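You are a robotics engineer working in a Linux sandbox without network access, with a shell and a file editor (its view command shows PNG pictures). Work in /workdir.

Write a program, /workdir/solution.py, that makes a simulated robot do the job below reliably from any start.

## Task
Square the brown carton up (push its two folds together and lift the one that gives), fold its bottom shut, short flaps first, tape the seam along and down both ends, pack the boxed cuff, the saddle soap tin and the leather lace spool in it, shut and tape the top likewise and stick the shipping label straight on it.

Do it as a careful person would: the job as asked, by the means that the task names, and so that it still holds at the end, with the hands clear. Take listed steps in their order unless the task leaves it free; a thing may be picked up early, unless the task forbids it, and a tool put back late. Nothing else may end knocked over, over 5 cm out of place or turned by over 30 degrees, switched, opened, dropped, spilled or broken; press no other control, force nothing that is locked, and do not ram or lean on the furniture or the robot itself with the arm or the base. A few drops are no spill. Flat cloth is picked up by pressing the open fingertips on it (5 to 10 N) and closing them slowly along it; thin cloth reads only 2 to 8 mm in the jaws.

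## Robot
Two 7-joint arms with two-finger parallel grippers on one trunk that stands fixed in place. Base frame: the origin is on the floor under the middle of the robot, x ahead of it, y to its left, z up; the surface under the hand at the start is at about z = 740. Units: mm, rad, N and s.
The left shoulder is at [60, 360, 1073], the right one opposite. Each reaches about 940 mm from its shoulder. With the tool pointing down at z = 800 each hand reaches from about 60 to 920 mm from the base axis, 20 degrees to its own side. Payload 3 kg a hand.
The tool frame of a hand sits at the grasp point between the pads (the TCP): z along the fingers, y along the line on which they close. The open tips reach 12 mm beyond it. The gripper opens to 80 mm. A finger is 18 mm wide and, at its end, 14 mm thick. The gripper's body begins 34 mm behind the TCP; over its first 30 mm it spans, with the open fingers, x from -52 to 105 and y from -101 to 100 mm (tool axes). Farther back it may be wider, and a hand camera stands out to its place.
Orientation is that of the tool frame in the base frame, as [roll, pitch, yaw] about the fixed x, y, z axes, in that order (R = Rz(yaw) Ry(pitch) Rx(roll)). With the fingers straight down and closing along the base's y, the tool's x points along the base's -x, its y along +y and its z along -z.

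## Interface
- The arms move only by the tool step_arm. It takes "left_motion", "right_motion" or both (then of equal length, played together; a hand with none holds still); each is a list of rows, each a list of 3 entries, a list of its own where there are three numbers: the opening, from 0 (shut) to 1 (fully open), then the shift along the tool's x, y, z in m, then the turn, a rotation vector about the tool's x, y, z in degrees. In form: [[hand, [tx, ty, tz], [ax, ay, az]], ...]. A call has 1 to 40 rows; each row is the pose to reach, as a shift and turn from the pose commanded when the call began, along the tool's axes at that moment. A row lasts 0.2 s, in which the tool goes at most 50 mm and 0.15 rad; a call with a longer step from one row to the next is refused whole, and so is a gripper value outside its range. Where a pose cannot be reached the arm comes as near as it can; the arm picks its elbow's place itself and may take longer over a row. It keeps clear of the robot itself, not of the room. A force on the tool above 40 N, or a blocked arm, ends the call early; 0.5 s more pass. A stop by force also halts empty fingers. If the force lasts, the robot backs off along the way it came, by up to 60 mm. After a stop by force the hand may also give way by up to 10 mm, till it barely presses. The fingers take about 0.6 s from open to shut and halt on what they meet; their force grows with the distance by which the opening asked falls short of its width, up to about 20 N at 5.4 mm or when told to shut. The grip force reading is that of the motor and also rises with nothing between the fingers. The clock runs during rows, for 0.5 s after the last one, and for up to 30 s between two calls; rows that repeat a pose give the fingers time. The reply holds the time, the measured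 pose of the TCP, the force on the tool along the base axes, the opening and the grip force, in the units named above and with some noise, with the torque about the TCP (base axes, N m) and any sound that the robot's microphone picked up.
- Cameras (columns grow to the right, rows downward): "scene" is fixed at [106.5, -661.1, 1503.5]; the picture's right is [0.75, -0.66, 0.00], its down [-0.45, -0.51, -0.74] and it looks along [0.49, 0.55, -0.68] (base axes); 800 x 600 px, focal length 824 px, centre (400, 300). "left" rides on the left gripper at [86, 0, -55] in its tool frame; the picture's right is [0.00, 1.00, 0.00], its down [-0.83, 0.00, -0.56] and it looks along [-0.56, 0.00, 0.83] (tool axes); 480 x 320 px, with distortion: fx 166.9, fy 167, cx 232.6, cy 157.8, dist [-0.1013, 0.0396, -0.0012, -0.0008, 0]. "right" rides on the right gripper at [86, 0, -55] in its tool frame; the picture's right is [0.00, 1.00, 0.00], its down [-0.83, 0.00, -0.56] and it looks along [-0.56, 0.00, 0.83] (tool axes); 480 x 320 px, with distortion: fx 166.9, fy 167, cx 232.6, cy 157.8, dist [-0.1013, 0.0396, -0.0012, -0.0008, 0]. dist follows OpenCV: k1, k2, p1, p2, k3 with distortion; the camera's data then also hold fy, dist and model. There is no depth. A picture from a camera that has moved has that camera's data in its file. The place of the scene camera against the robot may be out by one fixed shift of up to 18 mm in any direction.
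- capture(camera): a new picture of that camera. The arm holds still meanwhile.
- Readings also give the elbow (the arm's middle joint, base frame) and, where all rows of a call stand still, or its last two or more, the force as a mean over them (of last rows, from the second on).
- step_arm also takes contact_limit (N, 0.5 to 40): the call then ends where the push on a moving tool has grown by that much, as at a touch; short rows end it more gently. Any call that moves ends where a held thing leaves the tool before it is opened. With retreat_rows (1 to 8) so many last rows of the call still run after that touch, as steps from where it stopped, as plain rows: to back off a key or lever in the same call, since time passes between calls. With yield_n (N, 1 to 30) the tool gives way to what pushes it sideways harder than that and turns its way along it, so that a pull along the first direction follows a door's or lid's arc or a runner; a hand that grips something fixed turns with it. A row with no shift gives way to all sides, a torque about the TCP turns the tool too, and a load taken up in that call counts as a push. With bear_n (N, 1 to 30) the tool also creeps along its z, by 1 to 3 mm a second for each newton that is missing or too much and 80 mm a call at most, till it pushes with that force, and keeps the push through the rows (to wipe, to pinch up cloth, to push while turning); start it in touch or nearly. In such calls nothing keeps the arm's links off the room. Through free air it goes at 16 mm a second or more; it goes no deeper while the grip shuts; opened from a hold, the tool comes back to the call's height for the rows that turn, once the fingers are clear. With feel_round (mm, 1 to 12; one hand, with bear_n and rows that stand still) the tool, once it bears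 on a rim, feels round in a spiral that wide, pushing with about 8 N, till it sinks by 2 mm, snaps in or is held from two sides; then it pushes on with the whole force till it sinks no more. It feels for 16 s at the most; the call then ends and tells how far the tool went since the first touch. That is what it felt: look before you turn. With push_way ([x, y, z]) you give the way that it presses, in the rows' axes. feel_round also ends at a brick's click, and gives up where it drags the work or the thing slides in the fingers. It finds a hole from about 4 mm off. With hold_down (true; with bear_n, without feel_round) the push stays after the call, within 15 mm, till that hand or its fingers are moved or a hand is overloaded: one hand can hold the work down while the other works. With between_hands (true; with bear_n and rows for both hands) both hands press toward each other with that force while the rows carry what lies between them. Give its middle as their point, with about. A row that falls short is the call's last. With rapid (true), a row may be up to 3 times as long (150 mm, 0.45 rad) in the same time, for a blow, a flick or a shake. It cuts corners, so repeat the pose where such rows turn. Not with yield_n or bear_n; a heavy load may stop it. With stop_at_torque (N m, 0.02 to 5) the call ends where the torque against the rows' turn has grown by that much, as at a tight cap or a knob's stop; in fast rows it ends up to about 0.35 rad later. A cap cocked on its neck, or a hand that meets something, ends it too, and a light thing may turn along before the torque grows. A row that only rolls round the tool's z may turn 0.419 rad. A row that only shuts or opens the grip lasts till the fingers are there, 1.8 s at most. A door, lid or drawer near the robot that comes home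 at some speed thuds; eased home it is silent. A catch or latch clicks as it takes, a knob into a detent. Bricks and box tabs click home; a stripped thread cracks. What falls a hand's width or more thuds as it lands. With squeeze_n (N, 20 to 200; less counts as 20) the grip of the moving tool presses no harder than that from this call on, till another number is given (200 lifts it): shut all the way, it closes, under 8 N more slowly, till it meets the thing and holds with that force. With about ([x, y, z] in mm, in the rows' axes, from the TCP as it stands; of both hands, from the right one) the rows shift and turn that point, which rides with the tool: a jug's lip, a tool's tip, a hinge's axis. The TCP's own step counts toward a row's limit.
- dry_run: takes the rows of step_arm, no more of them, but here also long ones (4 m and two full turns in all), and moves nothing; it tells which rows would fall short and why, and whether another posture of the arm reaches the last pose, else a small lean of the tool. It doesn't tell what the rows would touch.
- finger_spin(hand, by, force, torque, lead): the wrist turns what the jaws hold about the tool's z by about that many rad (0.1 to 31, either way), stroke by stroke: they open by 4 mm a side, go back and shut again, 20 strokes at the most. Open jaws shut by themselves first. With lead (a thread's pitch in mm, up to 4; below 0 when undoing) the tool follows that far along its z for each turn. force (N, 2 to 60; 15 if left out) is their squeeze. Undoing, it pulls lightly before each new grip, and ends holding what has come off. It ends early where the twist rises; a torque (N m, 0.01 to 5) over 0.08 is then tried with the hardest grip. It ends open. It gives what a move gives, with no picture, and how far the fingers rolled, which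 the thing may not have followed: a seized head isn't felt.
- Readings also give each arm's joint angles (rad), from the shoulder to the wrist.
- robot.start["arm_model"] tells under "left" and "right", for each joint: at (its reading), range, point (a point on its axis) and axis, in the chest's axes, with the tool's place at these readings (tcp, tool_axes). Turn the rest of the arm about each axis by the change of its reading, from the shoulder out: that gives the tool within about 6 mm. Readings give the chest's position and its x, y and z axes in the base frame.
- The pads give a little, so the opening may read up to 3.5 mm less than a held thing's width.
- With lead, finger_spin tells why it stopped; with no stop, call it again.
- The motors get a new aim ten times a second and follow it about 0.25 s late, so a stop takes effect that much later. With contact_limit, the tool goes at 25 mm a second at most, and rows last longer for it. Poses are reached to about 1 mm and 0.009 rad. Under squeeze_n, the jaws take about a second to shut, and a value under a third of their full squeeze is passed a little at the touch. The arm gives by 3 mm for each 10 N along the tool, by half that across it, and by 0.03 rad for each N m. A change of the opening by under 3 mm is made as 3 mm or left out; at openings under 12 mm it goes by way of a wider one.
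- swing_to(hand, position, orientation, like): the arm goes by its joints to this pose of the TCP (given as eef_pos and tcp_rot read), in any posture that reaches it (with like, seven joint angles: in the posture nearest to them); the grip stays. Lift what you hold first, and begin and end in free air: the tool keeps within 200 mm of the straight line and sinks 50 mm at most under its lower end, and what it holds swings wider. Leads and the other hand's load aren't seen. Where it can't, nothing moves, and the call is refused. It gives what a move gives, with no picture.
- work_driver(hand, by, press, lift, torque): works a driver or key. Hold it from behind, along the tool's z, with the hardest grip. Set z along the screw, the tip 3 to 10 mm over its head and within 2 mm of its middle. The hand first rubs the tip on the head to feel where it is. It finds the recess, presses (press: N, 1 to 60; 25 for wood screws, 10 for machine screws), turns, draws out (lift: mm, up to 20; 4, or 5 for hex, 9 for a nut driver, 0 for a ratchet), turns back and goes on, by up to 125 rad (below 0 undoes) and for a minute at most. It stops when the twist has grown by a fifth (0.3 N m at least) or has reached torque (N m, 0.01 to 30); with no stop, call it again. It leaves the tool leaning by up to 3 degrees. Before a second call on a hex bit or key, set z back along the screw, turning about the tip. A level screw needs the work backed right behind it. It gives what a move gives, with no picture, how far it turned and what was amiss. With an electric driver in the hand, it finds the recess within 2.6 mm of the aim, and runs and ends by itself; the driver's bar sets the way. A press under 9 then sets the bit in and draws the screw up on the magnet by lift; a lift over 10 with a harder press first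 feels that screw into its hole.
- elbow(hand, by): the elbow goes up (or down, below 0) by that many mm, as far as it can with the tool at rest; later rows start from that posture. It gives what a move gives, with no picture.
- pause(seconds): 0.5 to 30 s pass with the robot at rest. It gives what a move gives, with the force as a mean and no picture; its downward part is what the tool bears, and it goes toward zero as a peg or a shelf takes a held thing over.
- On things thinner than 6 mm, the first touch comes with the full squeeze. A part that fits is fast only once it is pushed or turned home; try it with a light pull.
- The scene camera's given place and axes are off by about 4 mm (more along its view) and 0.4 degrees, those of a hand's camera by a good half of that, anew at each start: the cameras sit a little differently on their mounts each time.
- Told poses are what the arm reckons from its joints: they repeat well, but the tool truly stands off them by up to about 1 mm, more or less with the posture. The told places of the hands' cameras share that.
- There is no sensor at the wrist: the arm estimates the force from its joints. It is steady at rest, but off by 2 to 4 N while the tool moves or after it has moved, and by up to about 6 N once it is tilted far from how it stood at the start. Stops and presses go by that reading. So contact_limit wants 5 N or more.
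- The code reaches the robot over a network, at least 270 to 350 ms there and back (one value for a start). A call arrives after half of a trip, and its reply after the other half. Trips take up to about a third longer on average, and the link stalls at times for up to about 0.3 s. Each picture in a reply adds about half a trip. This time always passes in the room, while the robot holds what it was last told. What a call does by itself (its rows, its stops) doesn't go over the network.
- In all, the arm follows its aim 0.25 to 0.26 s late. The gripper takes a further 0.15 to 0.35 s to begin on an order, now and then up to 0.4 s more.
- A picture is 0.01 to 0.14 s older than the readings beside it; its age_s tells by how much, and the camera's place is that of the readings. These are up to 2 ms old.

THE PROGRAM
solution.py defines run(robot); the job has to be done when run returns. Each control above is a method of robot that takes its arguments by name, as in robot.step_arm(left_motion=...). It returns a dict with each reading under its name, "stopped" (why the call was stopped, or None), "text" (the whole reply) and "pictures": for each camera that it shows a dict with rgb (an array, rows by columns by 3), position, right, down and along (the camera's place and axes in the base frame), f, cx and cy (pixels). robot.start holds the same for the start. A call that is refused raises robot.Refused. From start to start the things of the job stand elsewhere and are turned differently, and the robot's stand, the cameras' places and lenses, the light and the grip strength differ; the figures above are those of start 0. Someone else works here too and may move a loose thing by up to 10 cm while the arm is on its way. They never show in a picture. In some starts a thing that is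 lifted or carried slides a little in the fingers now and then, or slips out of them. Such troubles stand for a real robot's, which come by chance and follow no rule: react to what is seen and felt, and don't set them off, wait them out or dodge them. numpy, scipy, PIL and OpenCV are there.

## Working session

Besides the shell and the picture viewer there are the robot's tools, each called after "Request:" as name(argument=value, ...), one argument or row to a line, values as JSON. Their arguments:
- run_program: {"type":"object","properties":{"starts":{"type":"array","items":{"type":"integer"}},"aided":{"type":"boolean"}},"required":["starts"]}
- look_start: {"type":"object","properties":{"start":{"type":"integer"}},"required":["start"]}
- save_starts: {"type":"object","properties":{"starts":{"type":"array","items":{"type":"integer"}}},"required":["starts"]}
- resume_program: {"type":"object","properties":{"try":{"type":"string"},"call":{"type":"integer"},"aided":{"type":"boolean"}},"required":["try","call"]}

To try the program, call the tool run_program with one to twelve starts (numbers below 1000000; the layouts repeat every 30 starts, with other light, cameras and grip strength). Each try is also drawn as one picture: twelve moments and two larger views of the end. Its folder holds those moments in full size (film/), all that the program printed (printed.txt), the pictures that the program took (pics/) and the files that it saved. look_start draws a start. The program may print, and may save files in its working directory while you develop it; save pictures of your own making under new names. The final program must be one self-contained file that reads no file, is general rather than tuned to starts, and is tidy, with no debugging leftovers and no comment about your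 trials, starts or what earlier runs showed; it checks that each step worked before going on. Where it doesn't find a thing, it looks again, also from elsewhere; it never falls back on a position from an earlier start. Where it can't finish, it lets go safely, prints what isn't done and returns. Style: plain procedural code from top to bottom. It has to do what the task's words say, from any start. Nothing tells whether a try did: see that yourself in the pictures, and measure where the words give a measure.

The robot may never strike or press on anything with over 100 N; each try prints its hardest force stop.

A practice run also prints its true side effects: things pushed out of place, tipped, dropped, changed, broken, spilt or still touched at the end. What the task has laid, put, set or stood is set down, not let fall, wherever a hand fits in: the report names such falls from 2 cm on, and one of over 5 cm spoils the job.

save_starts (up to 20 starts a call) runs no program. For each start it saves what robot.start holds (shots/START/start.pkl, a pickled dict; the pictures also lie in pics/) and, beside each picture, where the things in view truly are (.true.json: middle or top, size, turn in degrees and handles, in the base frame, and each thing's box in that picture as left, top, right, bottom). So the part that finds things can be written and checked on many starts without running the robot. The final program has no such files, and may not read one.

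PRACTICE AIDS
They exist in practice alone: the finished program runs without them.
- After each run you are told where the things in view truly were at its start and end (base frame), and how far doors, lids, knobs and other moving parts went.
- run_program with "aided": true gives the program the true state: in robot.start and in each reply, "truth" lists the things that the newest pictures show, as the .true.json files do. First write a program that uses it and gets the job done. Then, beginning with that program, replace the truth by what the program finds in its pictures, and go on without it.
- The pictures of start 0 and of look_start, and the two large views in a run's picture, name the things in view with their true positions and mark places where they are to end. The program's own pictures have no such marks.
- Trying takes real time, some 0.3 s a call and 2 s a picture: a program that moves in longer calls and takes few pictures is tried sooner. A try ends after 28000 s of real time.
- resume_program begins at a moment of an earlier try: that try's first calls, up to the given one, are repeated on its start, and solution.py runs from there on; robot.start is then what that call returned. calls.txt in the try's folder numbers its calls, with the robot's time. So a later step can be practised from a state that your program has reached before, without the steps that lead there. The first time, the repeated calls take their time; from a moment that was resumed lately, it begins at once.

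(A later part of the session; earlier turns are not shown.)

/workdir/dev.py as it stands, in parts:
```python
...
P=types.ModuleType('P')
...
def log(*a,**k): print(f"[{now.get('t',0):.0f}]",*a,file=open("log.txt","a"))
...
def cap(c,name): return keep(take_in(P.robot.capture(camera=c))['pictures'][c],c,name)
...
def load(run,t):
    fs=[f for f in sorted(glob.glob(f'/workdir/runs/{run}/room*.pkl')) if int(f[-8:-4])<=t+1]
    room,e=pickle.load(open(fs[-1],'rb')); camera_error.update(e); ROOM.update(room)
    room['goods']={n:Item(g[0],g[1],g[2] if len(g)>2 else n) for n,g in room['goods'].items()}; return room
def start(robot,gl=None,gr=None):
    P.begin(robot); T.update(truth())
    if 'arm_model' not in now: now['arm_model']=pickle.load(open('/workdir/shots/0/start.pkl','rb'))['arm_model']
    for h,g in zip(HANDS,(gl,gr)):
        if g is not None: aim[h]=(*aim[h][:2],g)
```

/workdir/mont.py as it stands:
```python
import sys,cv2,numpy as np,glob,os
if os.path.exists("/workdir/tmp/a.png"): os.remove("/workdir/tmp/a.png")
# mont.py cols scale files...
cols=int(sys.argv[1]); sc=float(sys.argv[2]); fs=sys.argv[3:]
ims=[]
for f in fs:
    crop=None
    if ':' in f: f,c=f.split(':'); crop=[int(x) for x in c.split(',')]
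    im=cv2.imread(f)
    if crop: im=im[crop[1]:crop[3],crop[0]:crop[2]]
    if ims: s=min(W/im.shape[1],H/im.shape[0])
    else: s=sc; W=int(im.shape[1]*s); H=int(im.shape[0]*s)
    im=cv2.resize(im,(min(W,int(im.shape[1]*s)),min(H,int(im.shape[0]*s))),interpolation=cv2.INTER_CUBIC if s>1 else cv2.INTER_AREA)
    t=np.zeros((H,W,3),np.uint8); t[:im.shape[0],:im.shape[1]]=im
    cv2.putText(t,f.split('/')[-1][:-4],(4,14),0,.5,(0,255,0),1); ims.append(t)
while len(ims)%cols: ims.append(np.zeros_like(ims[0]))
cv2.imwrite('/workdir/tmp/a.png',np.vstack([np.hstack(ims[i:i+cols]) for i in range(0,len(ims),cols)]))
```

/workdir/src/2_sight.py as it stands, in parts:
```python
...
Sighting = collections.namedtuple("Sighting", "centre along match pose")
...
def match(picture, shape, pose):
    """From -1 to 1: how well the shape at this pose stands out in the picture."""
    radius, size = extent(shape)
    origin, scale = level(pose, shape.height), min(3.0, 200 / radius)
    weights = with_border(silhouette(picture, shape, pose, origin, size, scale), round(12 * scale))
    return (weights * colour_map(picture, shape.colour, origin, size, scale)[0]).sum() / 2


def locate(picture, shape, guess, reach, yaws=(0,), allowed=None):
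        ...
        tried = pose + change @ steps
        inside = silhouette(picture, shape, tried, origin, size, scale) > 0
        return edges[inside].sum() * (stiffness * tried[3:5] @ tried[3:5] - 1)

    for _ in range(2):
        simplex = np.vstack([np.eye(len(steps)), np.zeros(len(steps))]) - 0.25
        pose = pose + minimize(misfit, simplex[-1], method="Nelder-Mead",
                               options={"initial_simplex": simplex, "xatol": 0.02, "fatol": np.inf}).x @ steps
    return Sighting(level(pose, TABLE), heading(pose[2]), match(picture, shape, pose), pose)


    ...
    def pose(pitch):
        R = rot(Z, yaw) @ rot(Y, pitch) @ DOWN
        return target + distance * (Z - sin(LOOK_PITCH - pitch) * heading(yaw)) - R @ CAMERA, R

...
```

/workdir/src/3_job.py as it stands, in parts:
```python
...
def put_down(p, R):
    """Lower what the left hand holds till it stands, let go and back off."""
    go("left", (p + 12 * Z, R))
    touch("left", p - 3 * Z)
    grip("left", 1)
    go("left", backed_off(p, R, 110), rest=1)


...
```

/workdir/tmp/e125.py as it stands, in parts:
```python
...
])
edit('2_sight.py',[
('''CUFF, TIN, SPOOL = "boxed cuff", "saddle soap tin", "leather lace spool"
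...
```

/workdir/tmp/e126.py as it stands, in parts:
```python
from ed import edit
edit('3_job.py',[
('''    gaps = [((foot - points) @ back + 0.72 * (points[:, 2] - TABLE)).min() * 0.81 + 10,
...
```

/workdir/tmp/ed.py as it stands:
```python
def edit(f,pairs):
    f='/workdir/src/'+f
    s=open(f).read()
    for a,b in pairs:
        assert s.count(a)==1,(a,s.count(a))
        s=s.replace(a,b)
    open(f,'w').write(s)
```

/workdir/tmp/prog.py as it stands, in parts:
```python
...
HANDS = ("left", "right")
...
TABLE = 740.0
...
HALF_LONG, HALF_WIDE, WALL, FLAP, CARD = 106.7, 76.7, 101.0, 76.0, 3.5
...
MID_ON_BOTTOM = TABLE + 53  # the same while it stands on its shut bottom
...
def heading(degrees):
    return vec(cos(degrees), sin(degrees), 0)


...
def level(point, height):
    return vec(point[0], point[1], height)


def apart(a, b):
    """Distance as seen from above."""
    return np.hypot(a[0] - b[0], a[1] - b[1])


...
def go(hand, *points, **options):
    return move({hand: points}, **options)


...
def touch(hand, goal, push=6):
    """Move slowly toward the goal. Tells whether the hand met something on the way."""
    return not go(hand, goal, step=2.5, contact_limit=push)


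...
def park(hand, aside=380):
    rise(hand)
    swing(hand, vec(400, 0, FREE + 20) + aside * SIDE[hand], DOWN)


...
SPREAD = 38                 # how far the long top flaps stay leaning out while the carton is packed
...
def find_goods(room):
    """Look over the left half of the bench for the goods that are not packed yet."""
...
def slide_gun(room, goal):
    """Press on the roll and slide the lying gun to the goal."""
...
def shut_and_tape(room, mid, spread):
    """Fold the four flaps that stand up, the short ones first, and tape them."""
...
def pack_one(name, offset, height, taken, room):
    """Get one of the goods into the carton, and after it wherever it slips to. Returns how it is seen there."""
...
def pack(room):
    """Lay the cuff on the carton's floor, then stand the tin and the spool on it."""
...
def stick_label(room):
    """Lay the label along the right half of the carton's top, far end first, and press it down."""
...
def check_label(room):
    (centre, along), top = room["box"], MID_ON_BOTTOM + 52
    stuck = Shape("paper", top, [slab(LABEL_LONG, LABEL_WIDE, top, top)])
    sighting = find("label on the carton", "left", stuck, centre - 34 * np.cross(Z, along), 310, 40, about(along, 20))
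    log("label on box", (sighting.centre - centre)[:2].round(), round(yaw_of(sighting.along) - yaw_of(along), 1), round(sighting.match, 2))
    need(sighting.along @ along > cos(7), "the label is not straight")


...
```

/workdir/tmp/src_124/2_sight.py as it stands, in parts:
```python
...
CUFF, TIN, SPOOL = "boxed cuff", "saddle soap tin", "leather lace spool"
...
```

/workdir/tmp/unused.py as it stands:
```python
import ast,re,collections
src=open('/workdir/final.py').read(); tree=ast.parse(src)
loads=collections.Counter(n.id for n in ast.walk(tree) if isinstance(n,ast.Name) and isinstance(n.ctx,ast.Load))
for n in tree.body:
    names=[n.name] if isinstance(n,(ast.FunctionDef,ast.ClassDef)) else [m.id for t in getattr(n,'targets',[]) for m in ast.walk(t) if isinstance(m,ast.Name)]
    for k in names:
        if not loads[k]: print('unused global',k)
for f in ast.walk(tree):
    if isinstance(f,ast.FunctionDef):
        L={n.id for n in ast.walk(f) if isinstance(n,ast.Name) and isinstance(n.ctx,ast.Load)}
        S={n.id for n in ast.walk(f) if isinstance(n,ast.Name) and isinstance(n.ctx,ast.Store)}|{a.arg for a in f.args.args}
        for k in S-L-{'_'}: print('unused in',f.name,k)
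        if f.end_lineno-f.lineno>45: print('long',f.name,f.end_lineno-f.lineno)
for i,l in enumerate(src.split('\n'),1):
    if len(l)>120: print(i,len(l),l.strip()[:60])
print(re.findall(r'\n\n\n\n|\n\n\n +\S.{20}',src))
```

```bash
cd /workdir; sed -n 84,104p runs/124_start400/log.txt | cut -c1-150; grep -n -E " (7[89][0-9]|80[0-9])\.[0-9] s" runs/124_start406/calls.txt | head -3;  awk '$2>812 && $2<832' runs/124_start406/calls.txt; cat > solution.py <<'EOF'
import sys; sys.path.insert(0,'/workdir')
import dev; from dev import *
def run(robot):
    start(robot,1,0.8)
    room=load('124_start400',1070); log(room['goods'].keys())
    P.find_goods(room); log(room['goods'])
    s=P.pack_one(SPOOL,29,TABLE+CARD+0.5+36,[(room['box'][0]-39*Y,35)],room); log(s)
    cap('scene','packed')
    del room['goods'][SPOOL]
    P.shut_and_tape(room, MID_ON_BOTTOM, SPREAD)
    P.stick_label(room); P.slide_gun(room, room["gun home"]); P.check_label(room)
    for h in HANDS: park(h)
EOF
```

```text
[888] inside boxed cuff [ -0. -15.   0.] 0.79
[894] see saddle soap tin [470. 452.] 0.0 err [ 2.9 -2.8] 
[918] in: L e=[0, 0, 1] F=[0, 0, 1] g=52.3 R e=[0, 0, 0] F=[0, 0, -1] g=64.0 
[920] down 0.5: L e=[0, 0, 0] F=[0, 0, 2] g=52.3 R e=[0, 0, 0] F=[0, 0, 0] g=64.0 
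[932] box 0 [0.85]
[932] see box [494.  72.] -1.6 err [ 1.9 -0.4] 0.0 btf=-38 bw=92 fbf=90 ftf=-38 lbf=91 ltf=-2 lw=88 rtf=0 rw=88
[932] inside saddle soap tin [ -1. -42.   0.] 0.91
[938] see leather lace spool [592. 453.] 0.0 err [ 3.4 -1.8] 
[951] !! ['set_down_inside:1474', 'pack_one:1525'] stopped in row 4 (left hand): the held thing left the tool; the commanded pose is now the  []
[963] box 0 [0.85]
[963] see box [495.  71.] -1.7 err [ 2.3 -0.8] -0.1 btf=-38 bw=92 fbf=90 ftf=-38 lbf=91 ltf=-2 lw=88 rtf=0 rw=88
[963] inside leather lace spool [ 33. -43.   0.] 0.03
[968] fallen? [532. 418. 740.] 0.92 False
[1003] fallen? [463. 478. 740.] 0.86 False
[1043] see leather lace spool [486. 460.] 0.0 err [ 2.8 -0.9] 
[1055] !! ['set_down_inside:1474', 'pack_one:1525'] stopped in row 8 (left hand): the held thing left the tool; the commanded pose is now the  []
[1068] box 0 [0.84]
[1068] see box [495.  72.] -1.7 err [ 2.4 -0.3] -0.1 btf=-38 bw=92 fbf=90 ftf=-38 lbf=91 ltf=-2 lw=88 rtf=0 rw=88
[1068] inside leather lace spool [ 29. -45.   0.] 0.09
[1073] fallen? [458. 345. 740.] 0.92 False
[1085] !! ['stand_spool_up:887', 'find_goods:636'] stopped (left hand): the arm was blocked (forearm on something outside); the commanded pos []
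354:354 780.1 s step_arm
355:355 780.4 s capture
356:356 783.8 s swing_to
366 813.0 s step_arm
367 814.3 s step_arm
368 817.1 s swing_to
369 818.7 s step_arm
370 822.7 s swing_to
371 824.5 s step_arm
372 825.8 s step_arm
373 826.3 s capture
374 828.8 s swing_to
375 830.1 s step_arm
376 830.5 s capture
```

Request:
resume_program(
  try="124_start400",
  call=482,
  aided=true,
)

```text
start 400: the program ran to its end; ended at 1583 s after 207 calls; force stops 0; side effects: none; picture: runs/125_start400/film.png
truly, at the start (base frame, mm): brown carton middle [528.0, -77.0, 742.0], turned -108.0 degrees; boxed cuff middle [355.0, 134.0, 758.0], turned 90.0 degrees; brown carton inside top [486.0, -62.0, 818.0], turned -108.0 degrees; saddle soap tin middle [514.0, 161.0, 753.0], turned -1.0 degrees; leather lace spool middle [530.0, 363.0, 758.0], turned -140.0 degrees; shipping label middle [606.0, -406.0, 815.0], turned -94.0 degrees; brown carton back top flap middle [565.0, -247.0, 751.0], turned to 0.0 degrees (shut 90.0, open 0.0); label feeder middle [632.0, -408.0, 777.0], turned -94.0 degrees; brown carton back wall middle [480.0, -219.0, 751.0], turned to 178.0 degrees (shut 90.0, open 0.0); red tape gun middle [402.0, -480.0, 769.0], turned 68.0 degrees; brown carton back bottom flap middle [396.0, -191.0, 751.0], turned to 0.0 degrees (shut 90.0, open 0.0); brown carton front top flap middle [612.0, -105.0, 742.0], turned to 0.0 degrees (shut 90.0, open 0.0); brown carton left top flap middle [618.0, -75.0, 748.0], turned to 0.0 degrees (shut 90.0, open 0.0); brown carton left wall middle [537.0, -48.0, 748.0], turned to 2.0 degrees (shut 90.0, open 0.0); card bundle middle [790.0, 325.0, 761.0], turned -90.0 degrees; carton leaflet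 middle [814.0, -89.0, 873.0], turned -89.0 degrees
truly, at the end (base frame, mm): brown carton middle [496.0, -8.0, 792.0], turned -180.0 degrees; shipping label middle [493.0, 34.0, 845.0], turned -90.0 degrees; red tape gun middle [401.0, -486.0, 769.0], turned 70.0 degrees; brown carton back top flap middle [488.0, 107.0, 843.0], turned to 90.2 degrees (shut 90.0, open 0.0); brown carton back wall middle [488.0, 146.0, 792.0], turned to 92.5 degrees (shut 90.0, open 0.0); label feeder middle [632.0, -408.0, 777.0], turned -94.0 degrees; brown carton right top flap middle [423.0, 70.0, 838.0], turned to 91.3 degrees (shut 90.0, open 0.0); brown carton left top flap middle [561.0, 68.0, 838.0], turned to 92.1 degrees (shut 90.0, open 0.0); brown carton right wall middle [385.0, 68.0, 792.0], turned to 87.5 degrees (shut 90.0, open 0.0); brown carton front top flap middle [495.0, 30.0, 843.0], turned to 90.3 degrees (shut 90.0, open 0.0)
truly, parts that move: brown carton back top flap turns from 90 (shut) to 0 (open) degrees: 0 at the start, -67.8 to 90.4 on the way, 90.2 at the end; brown carton back wall turns from 90 (shut) to 0 (open) degrees: 178 at the start, 45 to 178 on the way, 92.5 at the end; brown carton back bottom flap turns from 90 (shut) to 0 (open) degrees: 0 at the start, -0.4 to 90.4 on the way, 90 at the end; brown carton front top flap turns from 90 (shut) to 0 (open) degrees: 0 at the start, -66.8 to 90.4 on the way, 90.3 at the end; brown carton left top flap turns from 90 (shut) to 0 (open) degrees: 0 at the start, -1.5 to 152 on the way, 92.1 at the end; brown carton left wall turns from 90 (shut) to 0 (open) degrees: 2 at the start, 2 to 135 on the way, 87.5 at the end; brown carton front bottom flap turns from 90 (shut) to 0 (open) degrees: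 0 at the start, 0 to 90.4 on the way, 90 at the end; brown carton left bottom flap turns from 90 (shut) to 0 (open) degrees: 0 at the start, 0 to 154.8 on the way, 90.8 at the end
[1143] !! ['rise:259', 'find_box:721'] None ['d as far as the arm can: row 4 (row 4: the arm is stretched; short by 24.0 mm and 0.0 rad)']
```

```bash
cd /workdir; cut -c1-200 runs/125_start400/log.txt | grep -v -E "roll|droop|press" | head -50; ls runs/125_start400/*.png | head -30
```

```text
[1068] dict_keys(['leather lace spool'])
[1072] fallen? [459. 345. 740.] 0.92 False
[1072] {'leather lace spool': Item(centre=array([458.70865921, 345.29902142, 740.        ]), along=array([-0.018322  ,  0.99983214,  0.        ]), kind='spool on its side')}
[1077] see leather lace spool [459. 346.] 90.9 err [0.6 1.6] 
[1103] in: L e=[0, -1, 0] F=[0, -1, -1] g=35.9 R e=[0, 0, 0] F=[0, 0, -1] g=64.0 
[1105] down -1.4: L e=[0, 0, 0] F=[0, 0, 1] g=35.9 R e=[0, 0, 0] F=[0, 0, -1] g=64.0 
[1118] box 0 [0.84]
[1118] see box [495.  72.] -1.5 err [ 2.9 -0.7] 0.4 btf=-38 bw=92 fbf=90 ftf=-38 lbf=91 ltf=-2 lw=88 rtf=0 rw=88
[1118] inside leather lace spool [ -1. -45.   0.] 0.6
[1118] Sighting(centre=array([494.4452418 ,  26.33835953, 740.        ]), along=array([1., 0., 0.]), match=np.float32(0.6009979), pose=array([ 4.94445242e+02,  2.63383595e+01,  0.00000000e+00, -8.9445
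       -8.94455089e-02,  0.00000000e+00]))
[1143] !! ['rise:259', 'find_box:721'] None ['d as far as the arm can: row 4 (row 4: the arm is stretched; short by 24.0 mm and 0.0 rad)']
[1149] box 0 [0.81]
[1149] see box [492.  70.] -89.3 err [ 1.5 -1. ] 0.2 bbf=90 btf=-38 bw=92 ftf=-38 lbf=91 ltf=-2 lw=88 rtf=0 rw=88
[1210] top [0.81 0.72]
[1210] box 0 [0.82 0.73]
[1210] see box [491.  70.] 90.8 err [ 2.  -0.5] bbf=90 btf=-38 bw=92 ftf=-38 ltf=92 rbf=90 rtf=92 rw=88
[1242] box 0 [0.89]
[1242] see box [492.  70.] -179.8 err [ 2.  -0.4] -0.1 bbf=90 btf=-39 bw=92 fbf=90 ftf=-38 lbf=91 ltf=92 lw=88 rtf=92 rw=88
[1282] top [0.87 0.37]
[1282] box 0 [0.88 0.22]
[1282] see box [492.  68.] 0.1 err [ 2.2 -0.8] -0.1 bbf=90 btf=45 bw=92 ftf=45 lbf=91 ltf=92 lw=88 rtf=92 rw=88
[1282] handy [ 393. -527.  740.] 80.18168896201836 from [ 403. -527.  740.]
[1289] see gun [ 403. -528.] 69.4 err [-0.2  0.1] 0.4 
[1301] see gun [ 391. -529.] 78.3 err [-0.1 -0.4] 0.3 
[1306] see gun [ 390. -528.] 78.1 err [-0.8  0.5] 0.1 
[1341] held: L e=[1, -1, 5] F=[-1, 0, 11] g=31.2 R e=[0, 0, 0] F=[-2, -3, -3] g=21.8 
[1453] top [0.89 0.86]
[1453] box 0 [0.89 0.86]
[1453] see box [492.  69.] 0.4 err [ 1.9 -0.5] bbf=90 btf=90 bw=92 ftf=90 lbf=91 ltf=92 lw=88 rtf=91
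[1458] seam [0.3 0.4 0.4 0.5 0.5 0.6 0.6 0.7 0.7 0.8 0.8 0.8 0.8 0.8 0.8 0.7 0.6 0.6
 0.5]
[1458] sounds missing set() bare 0
[1471] see label [ 606. -407.] -3.5 err [-0.1 -0.6] 0.5 
[1498] peeled gap 0.4: L e=[0, 0, 0] F=[2, 0, -1] g=80.0 R e=[-1, 0, -1] F=[-1, -2, 0] g=0.4 
[1498] label bite 0.8
[1515] laid sunk 1.5: R e=[0, -1, 2] F=[0, -2, 6] g=0.4 
[1521] held: L e=[0, 0, 0] F=[0, 0, 0] g=80.0 R e=[0, 0, 3] F=[-1, -2, 6] g=56.2 
[1523] free: L e=[0, 0, 0] F=[0, 0, 0] g=80.0 R e=[1, 0, 3] F=[2, -3, 6] g=80.0 
[1559] see gun [ 390. -529.] 77.7 err [-0.1  0.5] -0.3 
[1571] see gun [ 404. -530.] 70.0 err [-0.2 -0.5] 0.0 
[1576] label on box [  2. -36.] -0.4 0.82
runs/125_start400/film.png
runs/125_start400/v00_find_goods.png
runs/125_start400/v01_still_there.png
runs/125_start400/v02_find_box.png
runs/125_start400/v03_packed.png
runs/125_start400/v04_find_box.png
runs/125_start400/v05_find_box.png
runs/125_start400/v06_find_box.png
runs/125_start400/v07_find_box.png
runs/125_start400/v08_find_box.png
runs/125_start400/v09_find_box.png
runs/125_start400/v10_find_gun.png
runs/125_start400/v11_find_gun.png
runs/125_start400/v12_find_gun.png
runs/125_start400/v13_gun_in_jaws.png
runs/125_start400/v14_gun_in_jaws.png
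runs/125_start400/v15_gun_in_jaws.png
runs/125_start400/v16_find_box.png
runs/125_start400/v17_find_box.png
runs/125_start400/v18_bare_seam.png
runs/125_start400/v19_find_label.png
runs/125_start400/v20_peeled.png
runs/125_start400/v21_find_gun.png
runs/125_start400/v22_find_gun.png
runs/125_start400/v23_check_label.png
```

View /workdir/runs/125_start400/film.png

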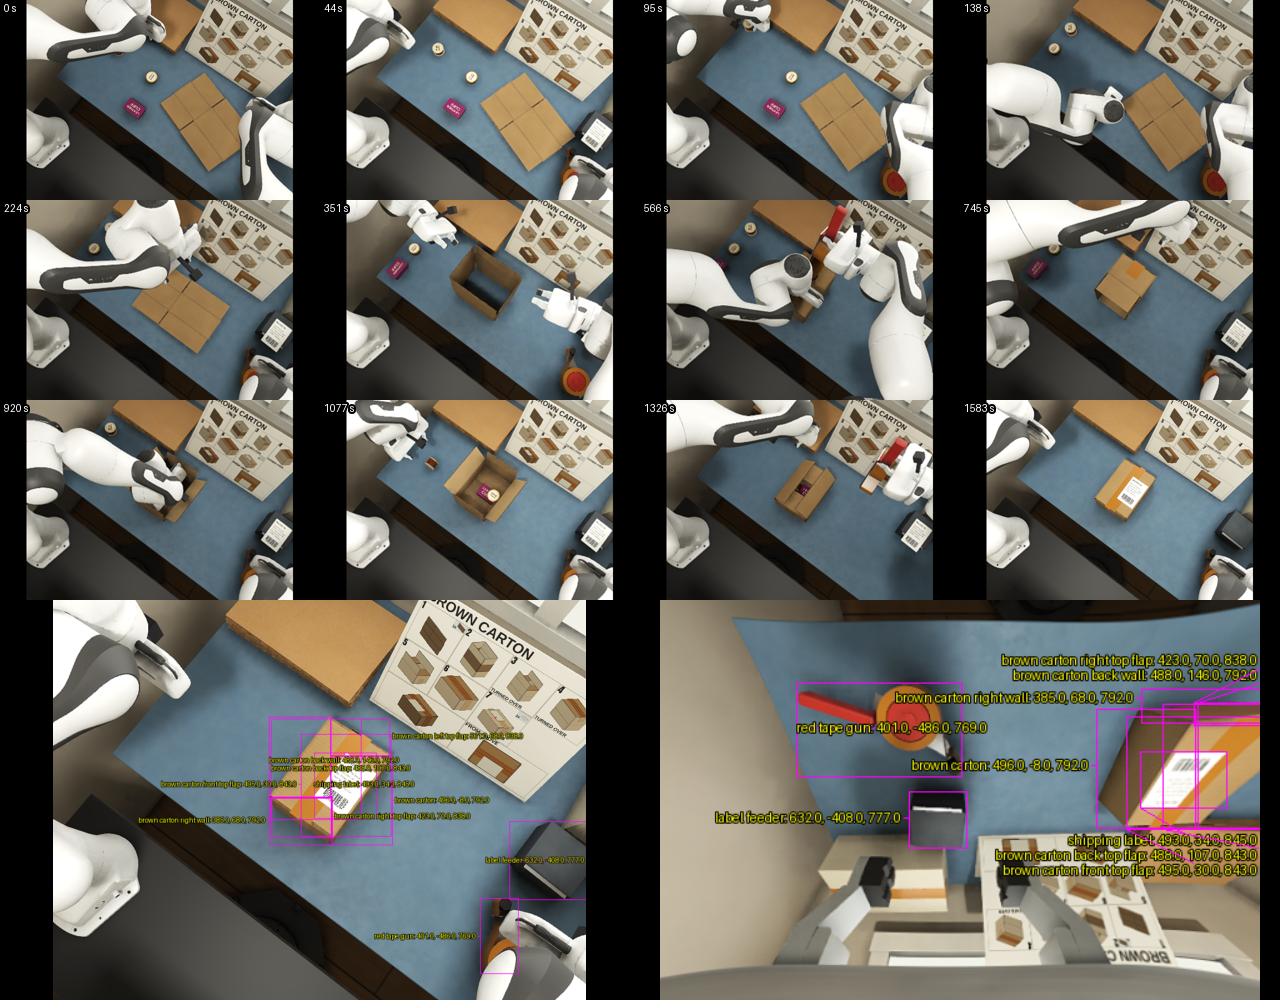

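```bash
cd /workdir/tmp; cat > e127.py <<'EOF'
from ed import edit
edit('2_sight.py',[
('''    return Sighting(level(pose, TABLE), heading(pose[2]), match(picture, shape, pose), pose)
''','''    slid_to_a_neighbour = allowed and apart(pose, origin) > 25
    quality = 0 if slid_to_a_neighbour else match(picture, shape, pose)
    return Sighting(level(pose, TABLE), heading(pose[2]), quality, pose)
'''),
])
EOF
python e127.py; cd ..; python mont.py 3 2 runs/125_start400/v01_still_there.png:130,30,340,220 runs/125_start400/v02_find_box.png:130,30,340,220 runs/125_start400/v23_check_label.png:130,30,340,220; cat > solution.py <<'EOF'
import sys; sys.path.insert(0,'/workdir')
import dev; from dev import *
def run(robot):
    start(robot,1,0.8)
    room=load('124_start406',831)
    P.pack(room)
    cap('scene','packed')
    P.shut_and_tape(room, MID_ON_BOTTOM, SPREAD)
    P.stick_label(room); P.slide_gun(room, room["gun home"]); P.check_label(room)
    for h in HANDS: park(h)
EOF
```

```text
(no output)
```

View /workdir/tmp/a.png

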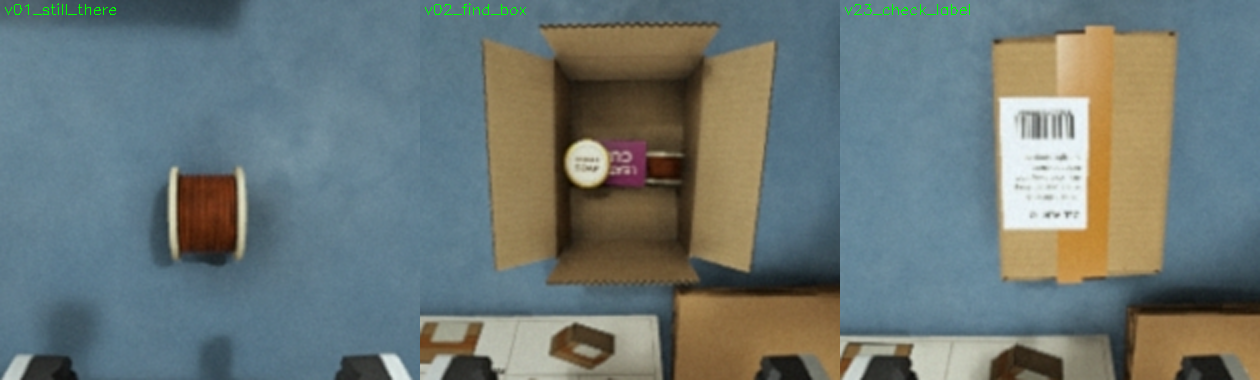

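Request:
resume_program(
  try="124_start406",
  call=376,
  aided=true,
)

```text
start 406: the program ran to its end; ended at 1551 s after 295 calls; force stops 1, the hardest at 40 N; side effects: none; picture: runs/126_start406/film.png
truly, at the start (base frame, mm): brown carton middle [461.0, 99.0, 742.0], turned -111.0 degrees; boxed cuff middle [511.0, 311.0, 758.0], turned 58.0 degrees; brown carton inside top [420.0, 115.0, 818.0], turned -111.0 degrees; saddle soap tin middle [292.0, 333.0, 753.0], turned -70.0 degrees; leather lace spool middle [425.0, 379.0, 758.0], turned -3.0 degrees; shipping label middle [510.0, -365.0, 815.0], turned -90.0 degrees; carton leaflet middle [769.0, -15.0, 873.0], turned -90.0 degrees; brown carton front top flap middle [544.0, 67.0, 742.0], turned to 0.0 degrees (shut 90.0, open 0.0); brown carton left top flap middle [551.0, 97.0, 748.0], turned to 0.0 degrees (shut 90.0, open 0.0); brown carton back top flap middle [491.0, -73.0, 751.0], turned to 0.0 degrees (shut 90.0, open 0.0); brown carton left wall middle [472.0, 127.0, 748.0], turned to 2.0 degrees (shut 90.0, open 0.0); card bundle middle [740.0, 425.0, 761.0], turned -90.0 degrees; brown carton back wall middle [408.0, -41.0, 751.0], turned to 178.0 degrees (shut 90.0, open 0.0)
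truly, at the end (base frame, mm): brown carton middle [473.0, -7.0, 792.0], turned -180.0 degrees; shipping label middle [463.0, 36.0, 845.0], turned -91.0 degrees; red tape gun middle [340.0, -377.0, 769.0], turned 87.0 degrees; label feeder middle [536.0, -365.0, 777.0], turned -90.0 degrees; brown carton back top flap middle [467.0, 108.0, 843.0], turned to 90.2 degrees (shut 90.0, open 0.0); brown carton back wall middle [466.0, 146.0, 792.0], turned to 92.5 degrees (shut 90.0, open 0.0); brown carton right top flap middle [401.0, 71.0, 837.0], turned to 93.5 degrees (shut 90.0, open 0.0); brown carton left top flap middle [538.0, 68.0, 838.0], turned to 91.6 degrees (shut 90.0, open 0.0); brown carton right wall middle [363.0, 69.0, 792.0], turned to 87.5 degrees (shut 90.0, open 0.0); brown carton front top flap middle [473.0, 31.0, 843.0], turned to 90.3 degrees (shut 90.0, open 0.0)
truly, parts that move: brown carton front top flap turns from 90 (shut) to 0 (open) degrees: 0 at the start, -66.4 to 90.4 on the way, 90.3 at the end; brown carton left top flap turns from 90 (shut) to 0 (open) degrees: 0 at the start, 0 to 151.1 on the way, 91.6 at the end; brown carton back top flap turns from 90 (shut) to 0 (open) degrees: 0 at the start, -67.1 to 90.4 on the way, 90.2 at the end; brown carton left wall turns from 90 (shut) to 0 (open) degrees: 2 at the start, 2 to 135 on the way, 87.5 at the end; brown carton back wall turns from 90 (shut) to 0 (open) degrees: 178 at the start, 45 to 178 on the way, 92.5 at the end; brown carton left bottom flap turns from 90 (shut) to 0 (open) degrees: 0 at the start, 0 to 153.6 on the way, 90.1 at the end; brown carton front bottom flap turns from 90 (shut) to 0 (open) degrees: 0 at the start, 0 to 90.4 on the way, 90 at the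 end; brown carton back bottom flap turns from 90 (shut) to 0 (open) degrees: 0 at the start, -0.1 to 90.4 on the way, 90 at the end
[951] !! ['set_down_inside:1491', 'pack_one:1533'] stopped in row 8 (left hand): the held thing left the tool; the commanded pose is now the  []
[1015] !! ['put_down:878', 'set_down_inside:1504'] stopped in row 1 (left hand): the force on the tool passed its limit at 40 N (the readings []
```

```bash
cd /workdir; cut -c1-200 runs/126_start406/log.txt | grep -v -E "roll|droop|press" | head -42; ls runs/126_start406/*.png | head -22 | xargs -n1 basename | tr '\n' ' '; python mont.py 4 1.5 $(for f in runs/126_start406/v0*.png runs/126_start406/v1[0-5]*.png; do echo -n "$f:130,60,340,260 "; done)
```

```text
[840] top [0.89 0.61]
[840] box 0 [0.9 0.6]
[840] see box [469.  69.] -1.2 err [0.8 0.3] -0.1 bbf=90 btf=-38 bw=92 ftf=-38 ltf=0 lw=88 rtf=0 rw=88
[846] see boxed cuff [544. 556.] -0.9 err [1.4 1.1] 0.1 
[872] in: L e=[-2, 1, 2] F=[0, -3, 2] g=54.7 R e=[0, 0, 0] F=[-2, 0, 0] g=63.9 
[874] down 1.2: L e=[0, 0, 0] F=[-1, -2, 2] g=54.7 R e=[0, 0, 0] F=[-2, 0, 0] g=63.9 
[888] box 0 [0.84]
[888] see box [469.  72.] -0.9 err [0.5 0.6] 0.2 btf=-38 bw=92 ftf=-38 lbf=90 ltf=0 lw=88 rtf=0 rw=88
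[888] inside boxed cuff [-1. -9.  0.] 0.76
[893] see saddle soap tin [300. 554.] 0.0 err [1.1 0.3] 
[919] in: L e=[-2, -2, 1] F=[0, 0, 3] g=52.4 R e=[0, 0, 0] F=[-2, 0, 1] g=63.9 
[921] down -0.1: L e=[0, 0, 0] F=[0, 0, 4] g=52.4 R e=[0, 0, 0] F=[-2, 0, 1] g=63.9 
[934] box 0 [0.85]
[934] see box [469.  72.] -1.0 err [0.2 0.6] 0.1 btf=-38 bw=92 ftf=-38 lbf=90 ltf=0 lw=88 rtf=0 rw=88
[934] inside saddle soap tin [ -4. -37.   0.] 0.91
[939] see leather lace spool [416. 567.] 0.0 err [1.1 1. ] 
[951] !! ['set_down_inside:1491', 'pack_one:1533'] stopped in row 8 (left hand): the held thing left the tool; the commanded pose is now the  []
[965] box 0 [0.85]
[965] see box [469.  72.] -1.0 err [0.6 0.6] 0.1 btf=-38 bw=92 ftf=-38 lbf=90 ltf=0 lw=88 rtf=0 rw=88
[965] inside leather lace spool [ -4. -38.   0.] 0
[969] fallen? [483. 414. 740.] 0.87 False
[974] see leather lace spool [478. 414.] 88.4 err [-0.5  1.4] 
[1001] in: L e=[0, 0, 0] F=[2, -1, 0] g=35.3 R e=[0, 0, 0] F=[-2, 0, 1] g=63.9 
[1015] !! ['put_down:878', 'set_down_inside:1504'] stopped in row 1 (left hand): the force on the tool passed its limit at 40 N (the readings []
[1028] box 0 [0.86]
[1028] see box [469.  71.] -1.0 err [0.6 0.3] 0.0 btf=-38 bw=92 ftf=-38 lbf=90 ltf=0 lw=88 rtf=0 rw=88
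[1028] inside leather lace spool [ -3. -38.   0.] 0
[1032] fallen? [486. 416. 740.] 0.87 False
[1037] see leather lace spool [481. 416.] 89.2 err [-1.4  0.6] 
[1064] in: L e=[-1, 0, -1] F=[0, 0, -2] g=35.8 R e=[0, 0, 0] F=[-2, 0, 2] g=63.9 
[1066] down -0.6: L e=[0, 0, 0] F=[0, -1, -1] g=35.8 R e=[0, 0, 0] F=[-2, 0, 2] g=63.9 
[1078] box 0 [0.88]
[1078] see box [469.  71.] -1.1 err [0.1 0.2] -0.0 btf=-38 bw=92 ftf=-38 lbf=90 ltf=0 lw=88 rtf=-1 rw=88
[1078] inside leather lace spool [ -3. -38.   0.] 0
[1110] box 0 [0.85]
[1110] see box [470.  69.] -89.7 err [0.9 0.8] 0.0 bbf=90 btf=-38 bw=92 ftf=-38 ltf=0 lw=88 rtf=-1 rw=88
[1166] top [0.85 0.75]
[1166] box 0 [0.84 0.73]
[1166] see box [470.  68.] 90.4 err [1.1 0.2] bbf=90 btf=-38 bw=92 ftf=-38 ltf=92 rbf=90 rtf=94 rw=88
[1196] box 0 [0.87]
[1196] see box [470.  71.] -179.9 err [0.6 0.9] 0.1 btf=-38 bw=92 fbf=90 ftf=-38 lbf=90 ltf=92 lw=88 rtf=94 rw=88
[1234] top [0.92 0.33]
film.png v00_find_box.png v01_find_box.png v02_still_there.png v03_find_box.png v04_still_there.png v05_find_box.png v06_still_there.png v07_find_box.png v08_find_goods.png v09_still_there.png v10_find_box.png v11_find_goods.png v12_still_there.png v13_find_box.png v14_packed.png v15_find_box.png v16_find_box.png v17_find_box.png v18_find_box.png v19_find_box.png v20_find_box.png 
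```

View /workdir/tmp/a.png

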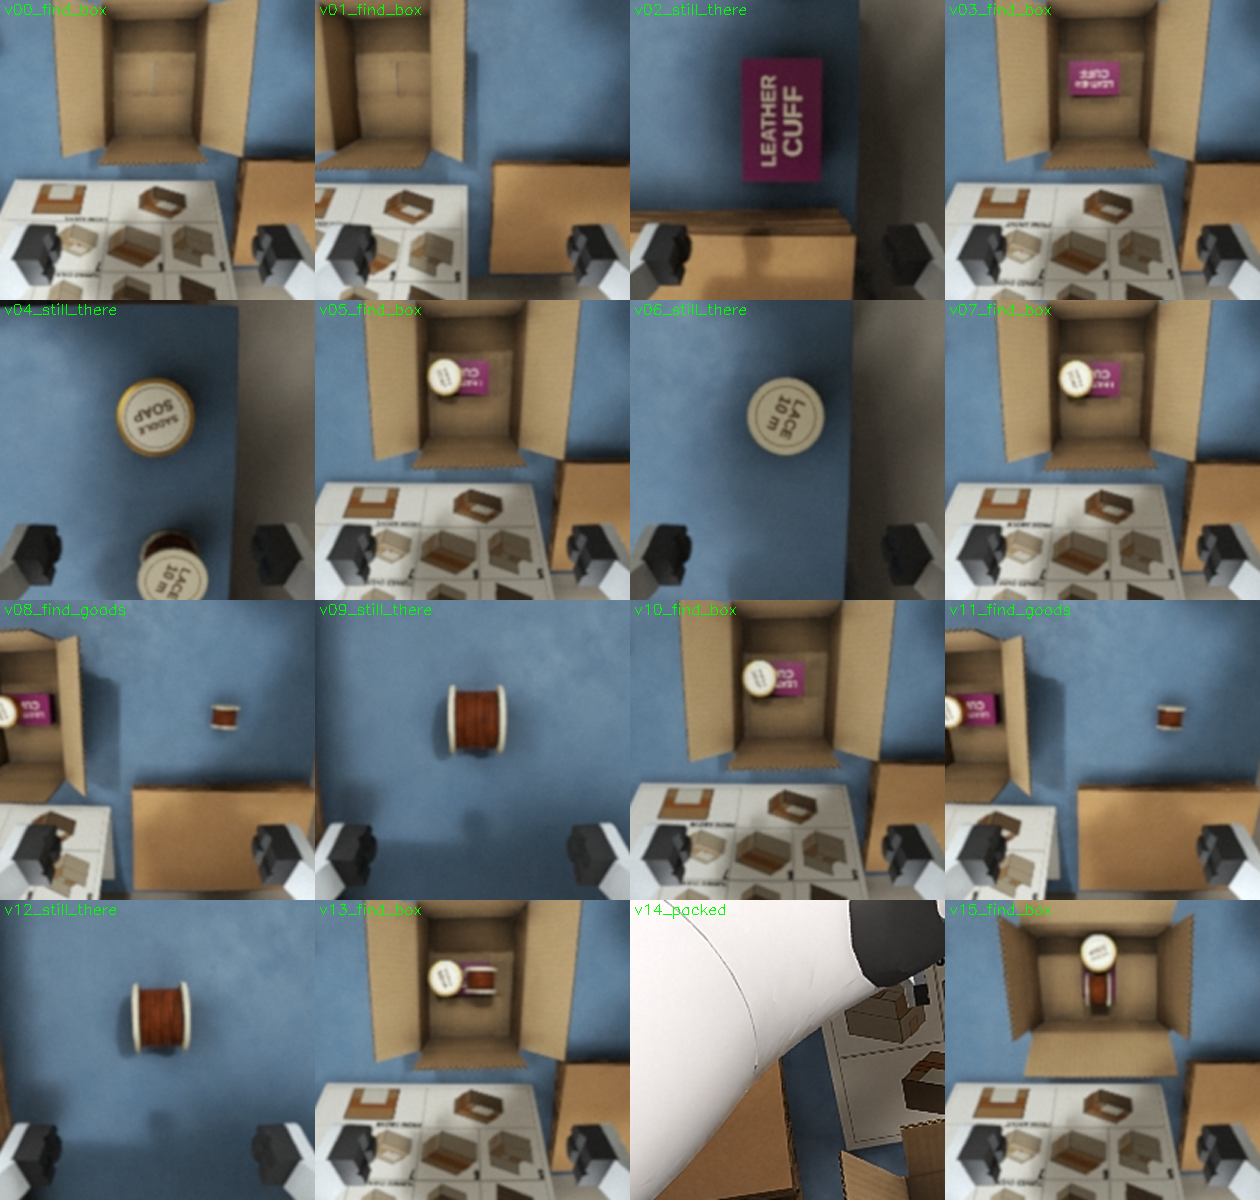

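```bash
cd /workdir/tmp; cat > e128.py <<'EOF'
from ed import edit
edit('3_job.py',[
('''    go("left", (p + 12 * Z, R))
    touch("left", p - 3 * Z)
''','''    if go("left", (p + 12 * Z, R), step=8, contact_limit=10):
        touch("left", p - 3 * Z)
'''),
])
EOF
python e128.py; cd ..; python build.py; python tmp/unused.py; cp drv.py solution.py
```

```text
1691 lines; longest 120
long tape_seam 69
[]
```

Request:
run_program(
  starts=[412,413,414,415,416,417,418,419,420,421,422,429],
  aided=true,
)

```text
start 412: the program ran to its end; ended at 1437 s after 637 calls; force stops 0; side effects: none; picture: runs/127_start412/film.png
truly, at the start (base frame, mm): brown carton middle [400.0, 95.0, 742.0], turned -90.0 degrees; boxed cuff middle [451.0, 274.0, 758.0], turned 107.0 degrees; brown carton inside top [355.0, 95.0, 818.0], turned -90.0 degrees; saddle soap tin middle [407.0, 420.0, 753.0], turned -47.0 degrees; leather lace spool middle [608.0, 149.0, 758.0], turned -167.0 degrees; shipping label middle [510.0, -365.0, 815.0], turned -90.0 degrees; carton leaflet middle [769.0, -15.0, 873.0], turned -90.0 degrees; brown carton back top flap middle [489.0, -55.0, 751.0], turned to 0.0 degrees (shut 90.0, open 0.0); label feeder middle [536.0, -365.0, 777.0], turned -90.0 degrees; brown carton left wall middle [400.0, 125.0, 748.0], turned to 2.0 degrees (shut 90.0, open 0.0); brown carton left top flap middle [485.0, 125.0, 748.0], turned to 0.0 degrees (shut 90.0, open 0.0); taped parcel middle [770.0, -440.0, 800.0], turned -87.0 degrees; brown carton back wall middle [400.0, -55.0, 751.0], turned to 178.0 degrees (shut 90.0, open 0.0); brown carton left bottom flap middle [315.0, 125.0, 748.0], turned to 0.0 degrees (shut 90.0, open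 0.0); brown carton front top flap middle [489.0, 95.0, 742.0], turned to 0.0 degrees (shut 90.0, open 0.0); brown carton front bottom flap middle [311.0, 95.0, 742.0], turned to 0.0 degrees (shut 90.0, open 0.0)
truly, at the end (base frame, mm): brown carton middle [473.0, -3.0, 792.0], turned 180.0 degrees; shipping label middle [474.0, 40.0, 845.0], turned -91.0 degrees; red tape gun middle [342.0, -380.0, 769.0], turned 88.0 degrees; label feeder middle [536.0, -365.0, 777.0], turned -90.0 degrees; brown carton back top flap middle [468.0, 112.0, 843.0], turned to 90.3 degrees (shut 90.0, open 0.0); brown carton back wall middle [468.0, 150.0, 792.0], turned to 92.5 degrees (shut 90.0, open 0.0); brown carton right top flap middle [402.0, 75.0, 837.0], turned to 93.8 degrees (shut 90.0, open 0.0); brown carton left top flap middle [539.0, 72.0, 839.0], turned to 90.5 degrees (shut 90.0, open 0.0); brown carton right wall middle [364.0, 74.0, 792.0], turned to 87.5 degrees (shut 90.0, open 0.0); brown carton front top flap middle [473.0, 35.0, 843.0], turned to 90.3 degrees (shut 90.0, open 0.0)
truly, parts that move: brown carton back top flap turns from 90 (shut) to 0 (open) degrees: 0 at the start, -67.6 to 90.4 on the way, 90.3 at the end; brown carton left wall turns from 90 (shut) to 0 (open) degrees: 2 at the start, 2 to 135 on the way, 87.5 at the end; brown carton left top flap turns from 90 (shut) to 0 (open) degrees: 0 at the start, -0.8 to 149.2 on the way, 90.5 at the end; brown carton back wall turns from 90 (shut) to 0 (open) degrees: 178 at the start, 45 to 178 on the way, 92.5 at the end; brown carton left bottom flap turns from 90 (shut) to 0 (open) degrees: 0 at the start, 0 to 152.1 on the way, 89.7 at the end; brown carton front top flap turns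 from 90 (shut) to 0 (open) degrees: 0 at the start, -66.7 to 90.4 on the way, 90.3 at the end; brown carton front bottom flap turns from 90 (shut) to 0 (open) degrees: 0 at the start, 0 to 90.4 on the way, 90 at the end; brown carton back bottom flap turns from 90 (shut) to 0 (open) degrees: 0 at the start, -0.2 to 90.4 on the way, 90 at the end
The carton is packed, taped and labelled.

start 413: the program ran to its end; ended at 1445 s after 619 calls; force stops 0; side effects: none; picture: runs/127_start413/film.png
truly, at the start (base frame, mm): brown carton middle [442.0, 137.0, 742.0], turned -85.0 degrees; boxed cuff middle [390.0, 311.0, 758.0], turned 36.0 degrees; brown carton inside top [397.0, 134.0, 818.0], turned -85.0 degrees; saddle soap tin middle [502.0, 407.0, 753.0], turned -148.0 degrees; leather lace spool middle [630.0, 117.0, 758.0], turned -30.0 degrees; shipping label middle [572.0, -224.0, 815.0], turned -108.0 degrees; brown carton back wall middle [454.0, -12.0, 751.0], turned to 178.0 degrees (shut 90.0, open 0.0); brown carton back top flap middle [543.0, -5.0, 751.0], turned to 0.0 degrees (shut 90.0, open 0.0); brown carton back bottom flap middle [366.0, -19.0, 751.0], turned to 0.0 degrees (shut 90.0, open 0.0); label feeder middle [597.0, -233.0, 777.0], turned -108.0 degrees; brown carton front top flap middle [530.0, 145.0, 742.0], turned to 0.0 degrees (shut 90.0, open 0.0); brown carton left wall middle [439.0, 167.0, 748.0], turned to 2.0 degrees (shut 90.0, open 0.0); brown carton front bottom flap middle [353.0, 130.0, 742.0], turned to 0.0 degrees (shut 90.0, open 0.0); brown carton left top flap middle [524.0, 174.0, 748.0], turned to 0.0 degrees (shut 90.0, open 0.0); red tape gun middle [340.0, -286.0, 769.0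], turned 91.0 degrees; brown carton left bottom flap middle [355.0, 160.0, 748.0], turned to 0.0 degrees (shut 90.0, open 0.0)
truly, at the end (base frame, mm): brown carton middle [501.0, 119.0, 792.0], turned -180.0 degrees; shipping label middle [500.0, 166.0, 845.0], turned -89.0 degrees; brown carton back top flap middle [494.0, 234.0, 843.0], turned to 90.2 degrees (shut 90.0, open 0.0); brown carton right top flap middle [429.0, 197.0, 837.0], turned to 93.0 degrees (shut 90.0, open 0.0); brown carton back wall middle [494.0, 273.0, 792.0], turned to 92.5 degrees (shut 90.0, open 0.0); brown carton front top flap middle [501.0, 157.0, 843.0], turned to 90.3 degrees (shut 90.0, open 0.0); red tape gun middle [340.0, -287.0, 769.0], turned 89.0 degrees; brown carton right wall middle [391.0, 195.0, 792.0], turned to 87.5 degrees (shut 90.0, open 0.0); brown carton left top flap middle [566.0, 195.0, 839.0], turned to 90.2 degrees (shut 90.0, open 0.0); label feeder middle [597.0, -233.0, 777.0], turned -108.0 degrees; brown carton left wall middle [604.0, 197.0, 792.0], turned to 87.5 degrees (shut 90.0, open 0.0)
truly, parts that move: brown carton back wall turns from 90 (shut) to 0 (open) degrees: 178 at the start, 45 to 178 on the way, 92.5 at the end; brown carton back top flap turns from 90 (shut) to 0 (open) degrees: 0 at the start, -67.2 to 90.4 on the way, 90.2 at the end; brown carton back bottom flap turns from 90 (shut) to 0 (open) degrees: 0 at the start, -0.2 to 90.3 on the way, 90 at the end; brown carton front top flap turns from 90 (shut) to 0 (open) degrees: 0 at the start, -66.3 to 90.4 on the way, 90.3 at the end; brown carton left wall turns from 90 (shut) to 0 (open) degrees: 2 at the start, 2 to 135 on the way, 87.5 at the end; brown carton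 front bottom flap turns from 90 (shut) to 0 (open) degrees: 0 at the start, 0 to 90.4 on the way, 90 at the end; brown carton left top flap turns from 90 (shut) to 0 (open) degrees: 0 at the start, -1.2 to 148.7 on the way, 90.2 at the end; brown carton left bottom flap turns from 90 (shut) to 0 (open) degrees: 0 at the start, 0 to 152 on the way, 89.7 at the end
The carton is packed, taped and labelled.

start 414: the program ran to its end; ended at 1413 s after 617 calls; force stops 0; side effects: none; picture: runs/127_start414/film.png
truly, at the start (base frame, mm): brown carton middle [379.0, 151.0, 742.0], turned -94.0 degrees; boxed cuff middle [379.0, 401.0, 758.0], turned 140.0 degrees; brown carton inside top [334.0, 154.0, 818.0], turned -94.0 degrees; saddle soap tin middle [271.0, 411.0, 753.0], turned 38.0 degrees; leather lace spool middle [602.0, 151.0, 758.0], turned 126.0 degrees; shipping label middle [510.0, -365.0, 815.0], turned -90.0 degrees; carton leaflet middle [769.0, -15.0, 873.0], turned -90.0 degrees; brown carton back top flap middle [458.0, -4.0, 751.0], turned to 0.0 degrees (shut 90.0, open 0.0); card bundle middle [740.0, 425.0, 761.0], turned -90.0 degrees; brown carton front top flap middle [468.0, 145.0, 742.0], turned to 0.0 degrees (shut 90.0, open 0.0); brown carton left top flap middle [466.0, 176.0, 748.0], turned to 0.0 degrees (shut 90.0, open 0.0); brown carton left wall middle [381.0, 181.0, 748.0], turned to 2.0 degrees (shut 90.0, open 0.0); brown carton back wall middle [369.0, 2.0, 751.0], turned to 178.0 degrees (shut 90.0, open 0.0)
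truly, at the end (base frame, mm): brown carton middle [488.0, 1.0, 792.0], turned -180.0 degrees; shipping label middle [482.0, 44.0, 845.0], turned -90.0 degrees; red tape gun middle [340.0, -381.0, 769.0], turned 89.0 degrees; label feeder middle [536.0, -365.0, 777.0], turned -90.0 degrees; brown carton back top flap middle [481.0, 116.0, 843.0], turned to 90.2 degrees (shut 90.0, open 0.0); brown carton back wall middle [481.0, 154.0, 792.0], turned to 92.5 degrees (shut 90.0, open 0.0); brown carton right top flap middle [416.0, 79.0, 838.0], turned to 92.5 degrees (shut 90.0, open 0.0); brown carton left top flap middle [553.0, 76.0, 838.0], turned to 91.1 degrees (shut 90.0, open 0.0); brown carton right wall middle [377.0, 77.0, 792.0], turned to 87.5 degrees (shut 90.0, open 0.0); brown carton front top flap middle [488.0, 39.0, 843.0], turned to 90.3 degrees (shut 90.0, open 0.0)
truly, parts that move: brown carton back top flap turns from 90 (shut) to 0 (open) degrees: 0 at the start, -67.2 to 90.4 on the way, 90.2 at the end; brown carton front top flap turns from 90 (shut) to 0 (open) degrees: 0 at the start, -66.6 to 90.4 on the way, 90.3 at the end; brown carton left top flap turns from 90 (shut) to 0 (open) degrees: 0 at the start, -1.5 to 150.7 on the way, 91.1 at the end; brown carton left wall turns from 90 (shut) to 0 (open) degrees: 2 at the start, 2 to 135 on the way, 87.5 at the end; brown carton back wall turns from 90 (shut) to 0 (open) degrees: 178 at the start, 45 to 178 on the way, 92.5 at the end; brown carton left bottom flap turns from 90 (shut) to 0 (open) degrees: 0 at the start, 0 to 154 on the way, 90.2 at the end; brown carton front bottom flap turns from 90 (shut) to 0 (open) degrees: 0 at the start, 0 to 90.4 on the way, 90 at the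 end; brown carton back bottom flap turns from 90 (shut) to 0 (open) degrees: 0 at the start, 0 to 90.4 on the way, 90 at the end
The carton is packed, taped and labelled.

start 415: the program ran to its end; ended at 1389 s after 616 calls; force stops 0; side effects: none; picture: runs/127_start415/film.png
truly, at the start (base frame, mm): brown carton middle [400.0, 45.0, 742.0], turned -90.0 degrees; boxed cuff middle [346.0, 348.0, 758.0], turned 39.0 degrees; brown carton inside top [355.0, 45.0, 818.0], turned -90.0 degrees; saddle soap tin middle [521.0, 188.0, 753.0], turned 113.0 degrees; leather lace spool middle [426.0, 239.0, 758.0], turned 138.0 degrees; shipping label middle [510.0, -415.0, 815.0], turned -90.0 degrees; carton leaflet middle [769.0, -65.0, 873.0], turned -90.0 degrees; brown carton back top flap middle [489.0, -105.0, 751.0], turned to 0.0 degrees (shut 90.0, open 0.0); brown carton back wall middle [400.0, -105.0, 751.0], turned to 178.0 degrees (shut 90.0, open 0.0); brown carton front top flap middle [489.0, 45.0, 742.0], turned to 0.0 degrees (shut 90.0, open 0.0); brown carton left top flap middle [485.0, 75.0, 748.0], turned to 0.0 degrees (shut 90.0, open 0.0); card bundle middle [740.0, 375.0, 761.0], turned -90.0 degrees; brown carton left wall middle [400.0, 75.0, 748.0], turned to 2.0 degrees (shut 90.0, open 0.0); label feeder middle [536.0, -415.0, 777.0], turned -90.0 degrees; brown carton back bottom flap middle [311.0, -105.0, 751.0], turned to 0.0 degrees (shut 90.0, open 0.0); brown carton left bottom flap middle [315.0, 75.0, 748.0], turned to 0.0 degrees (shut 90.0, open 0.0)
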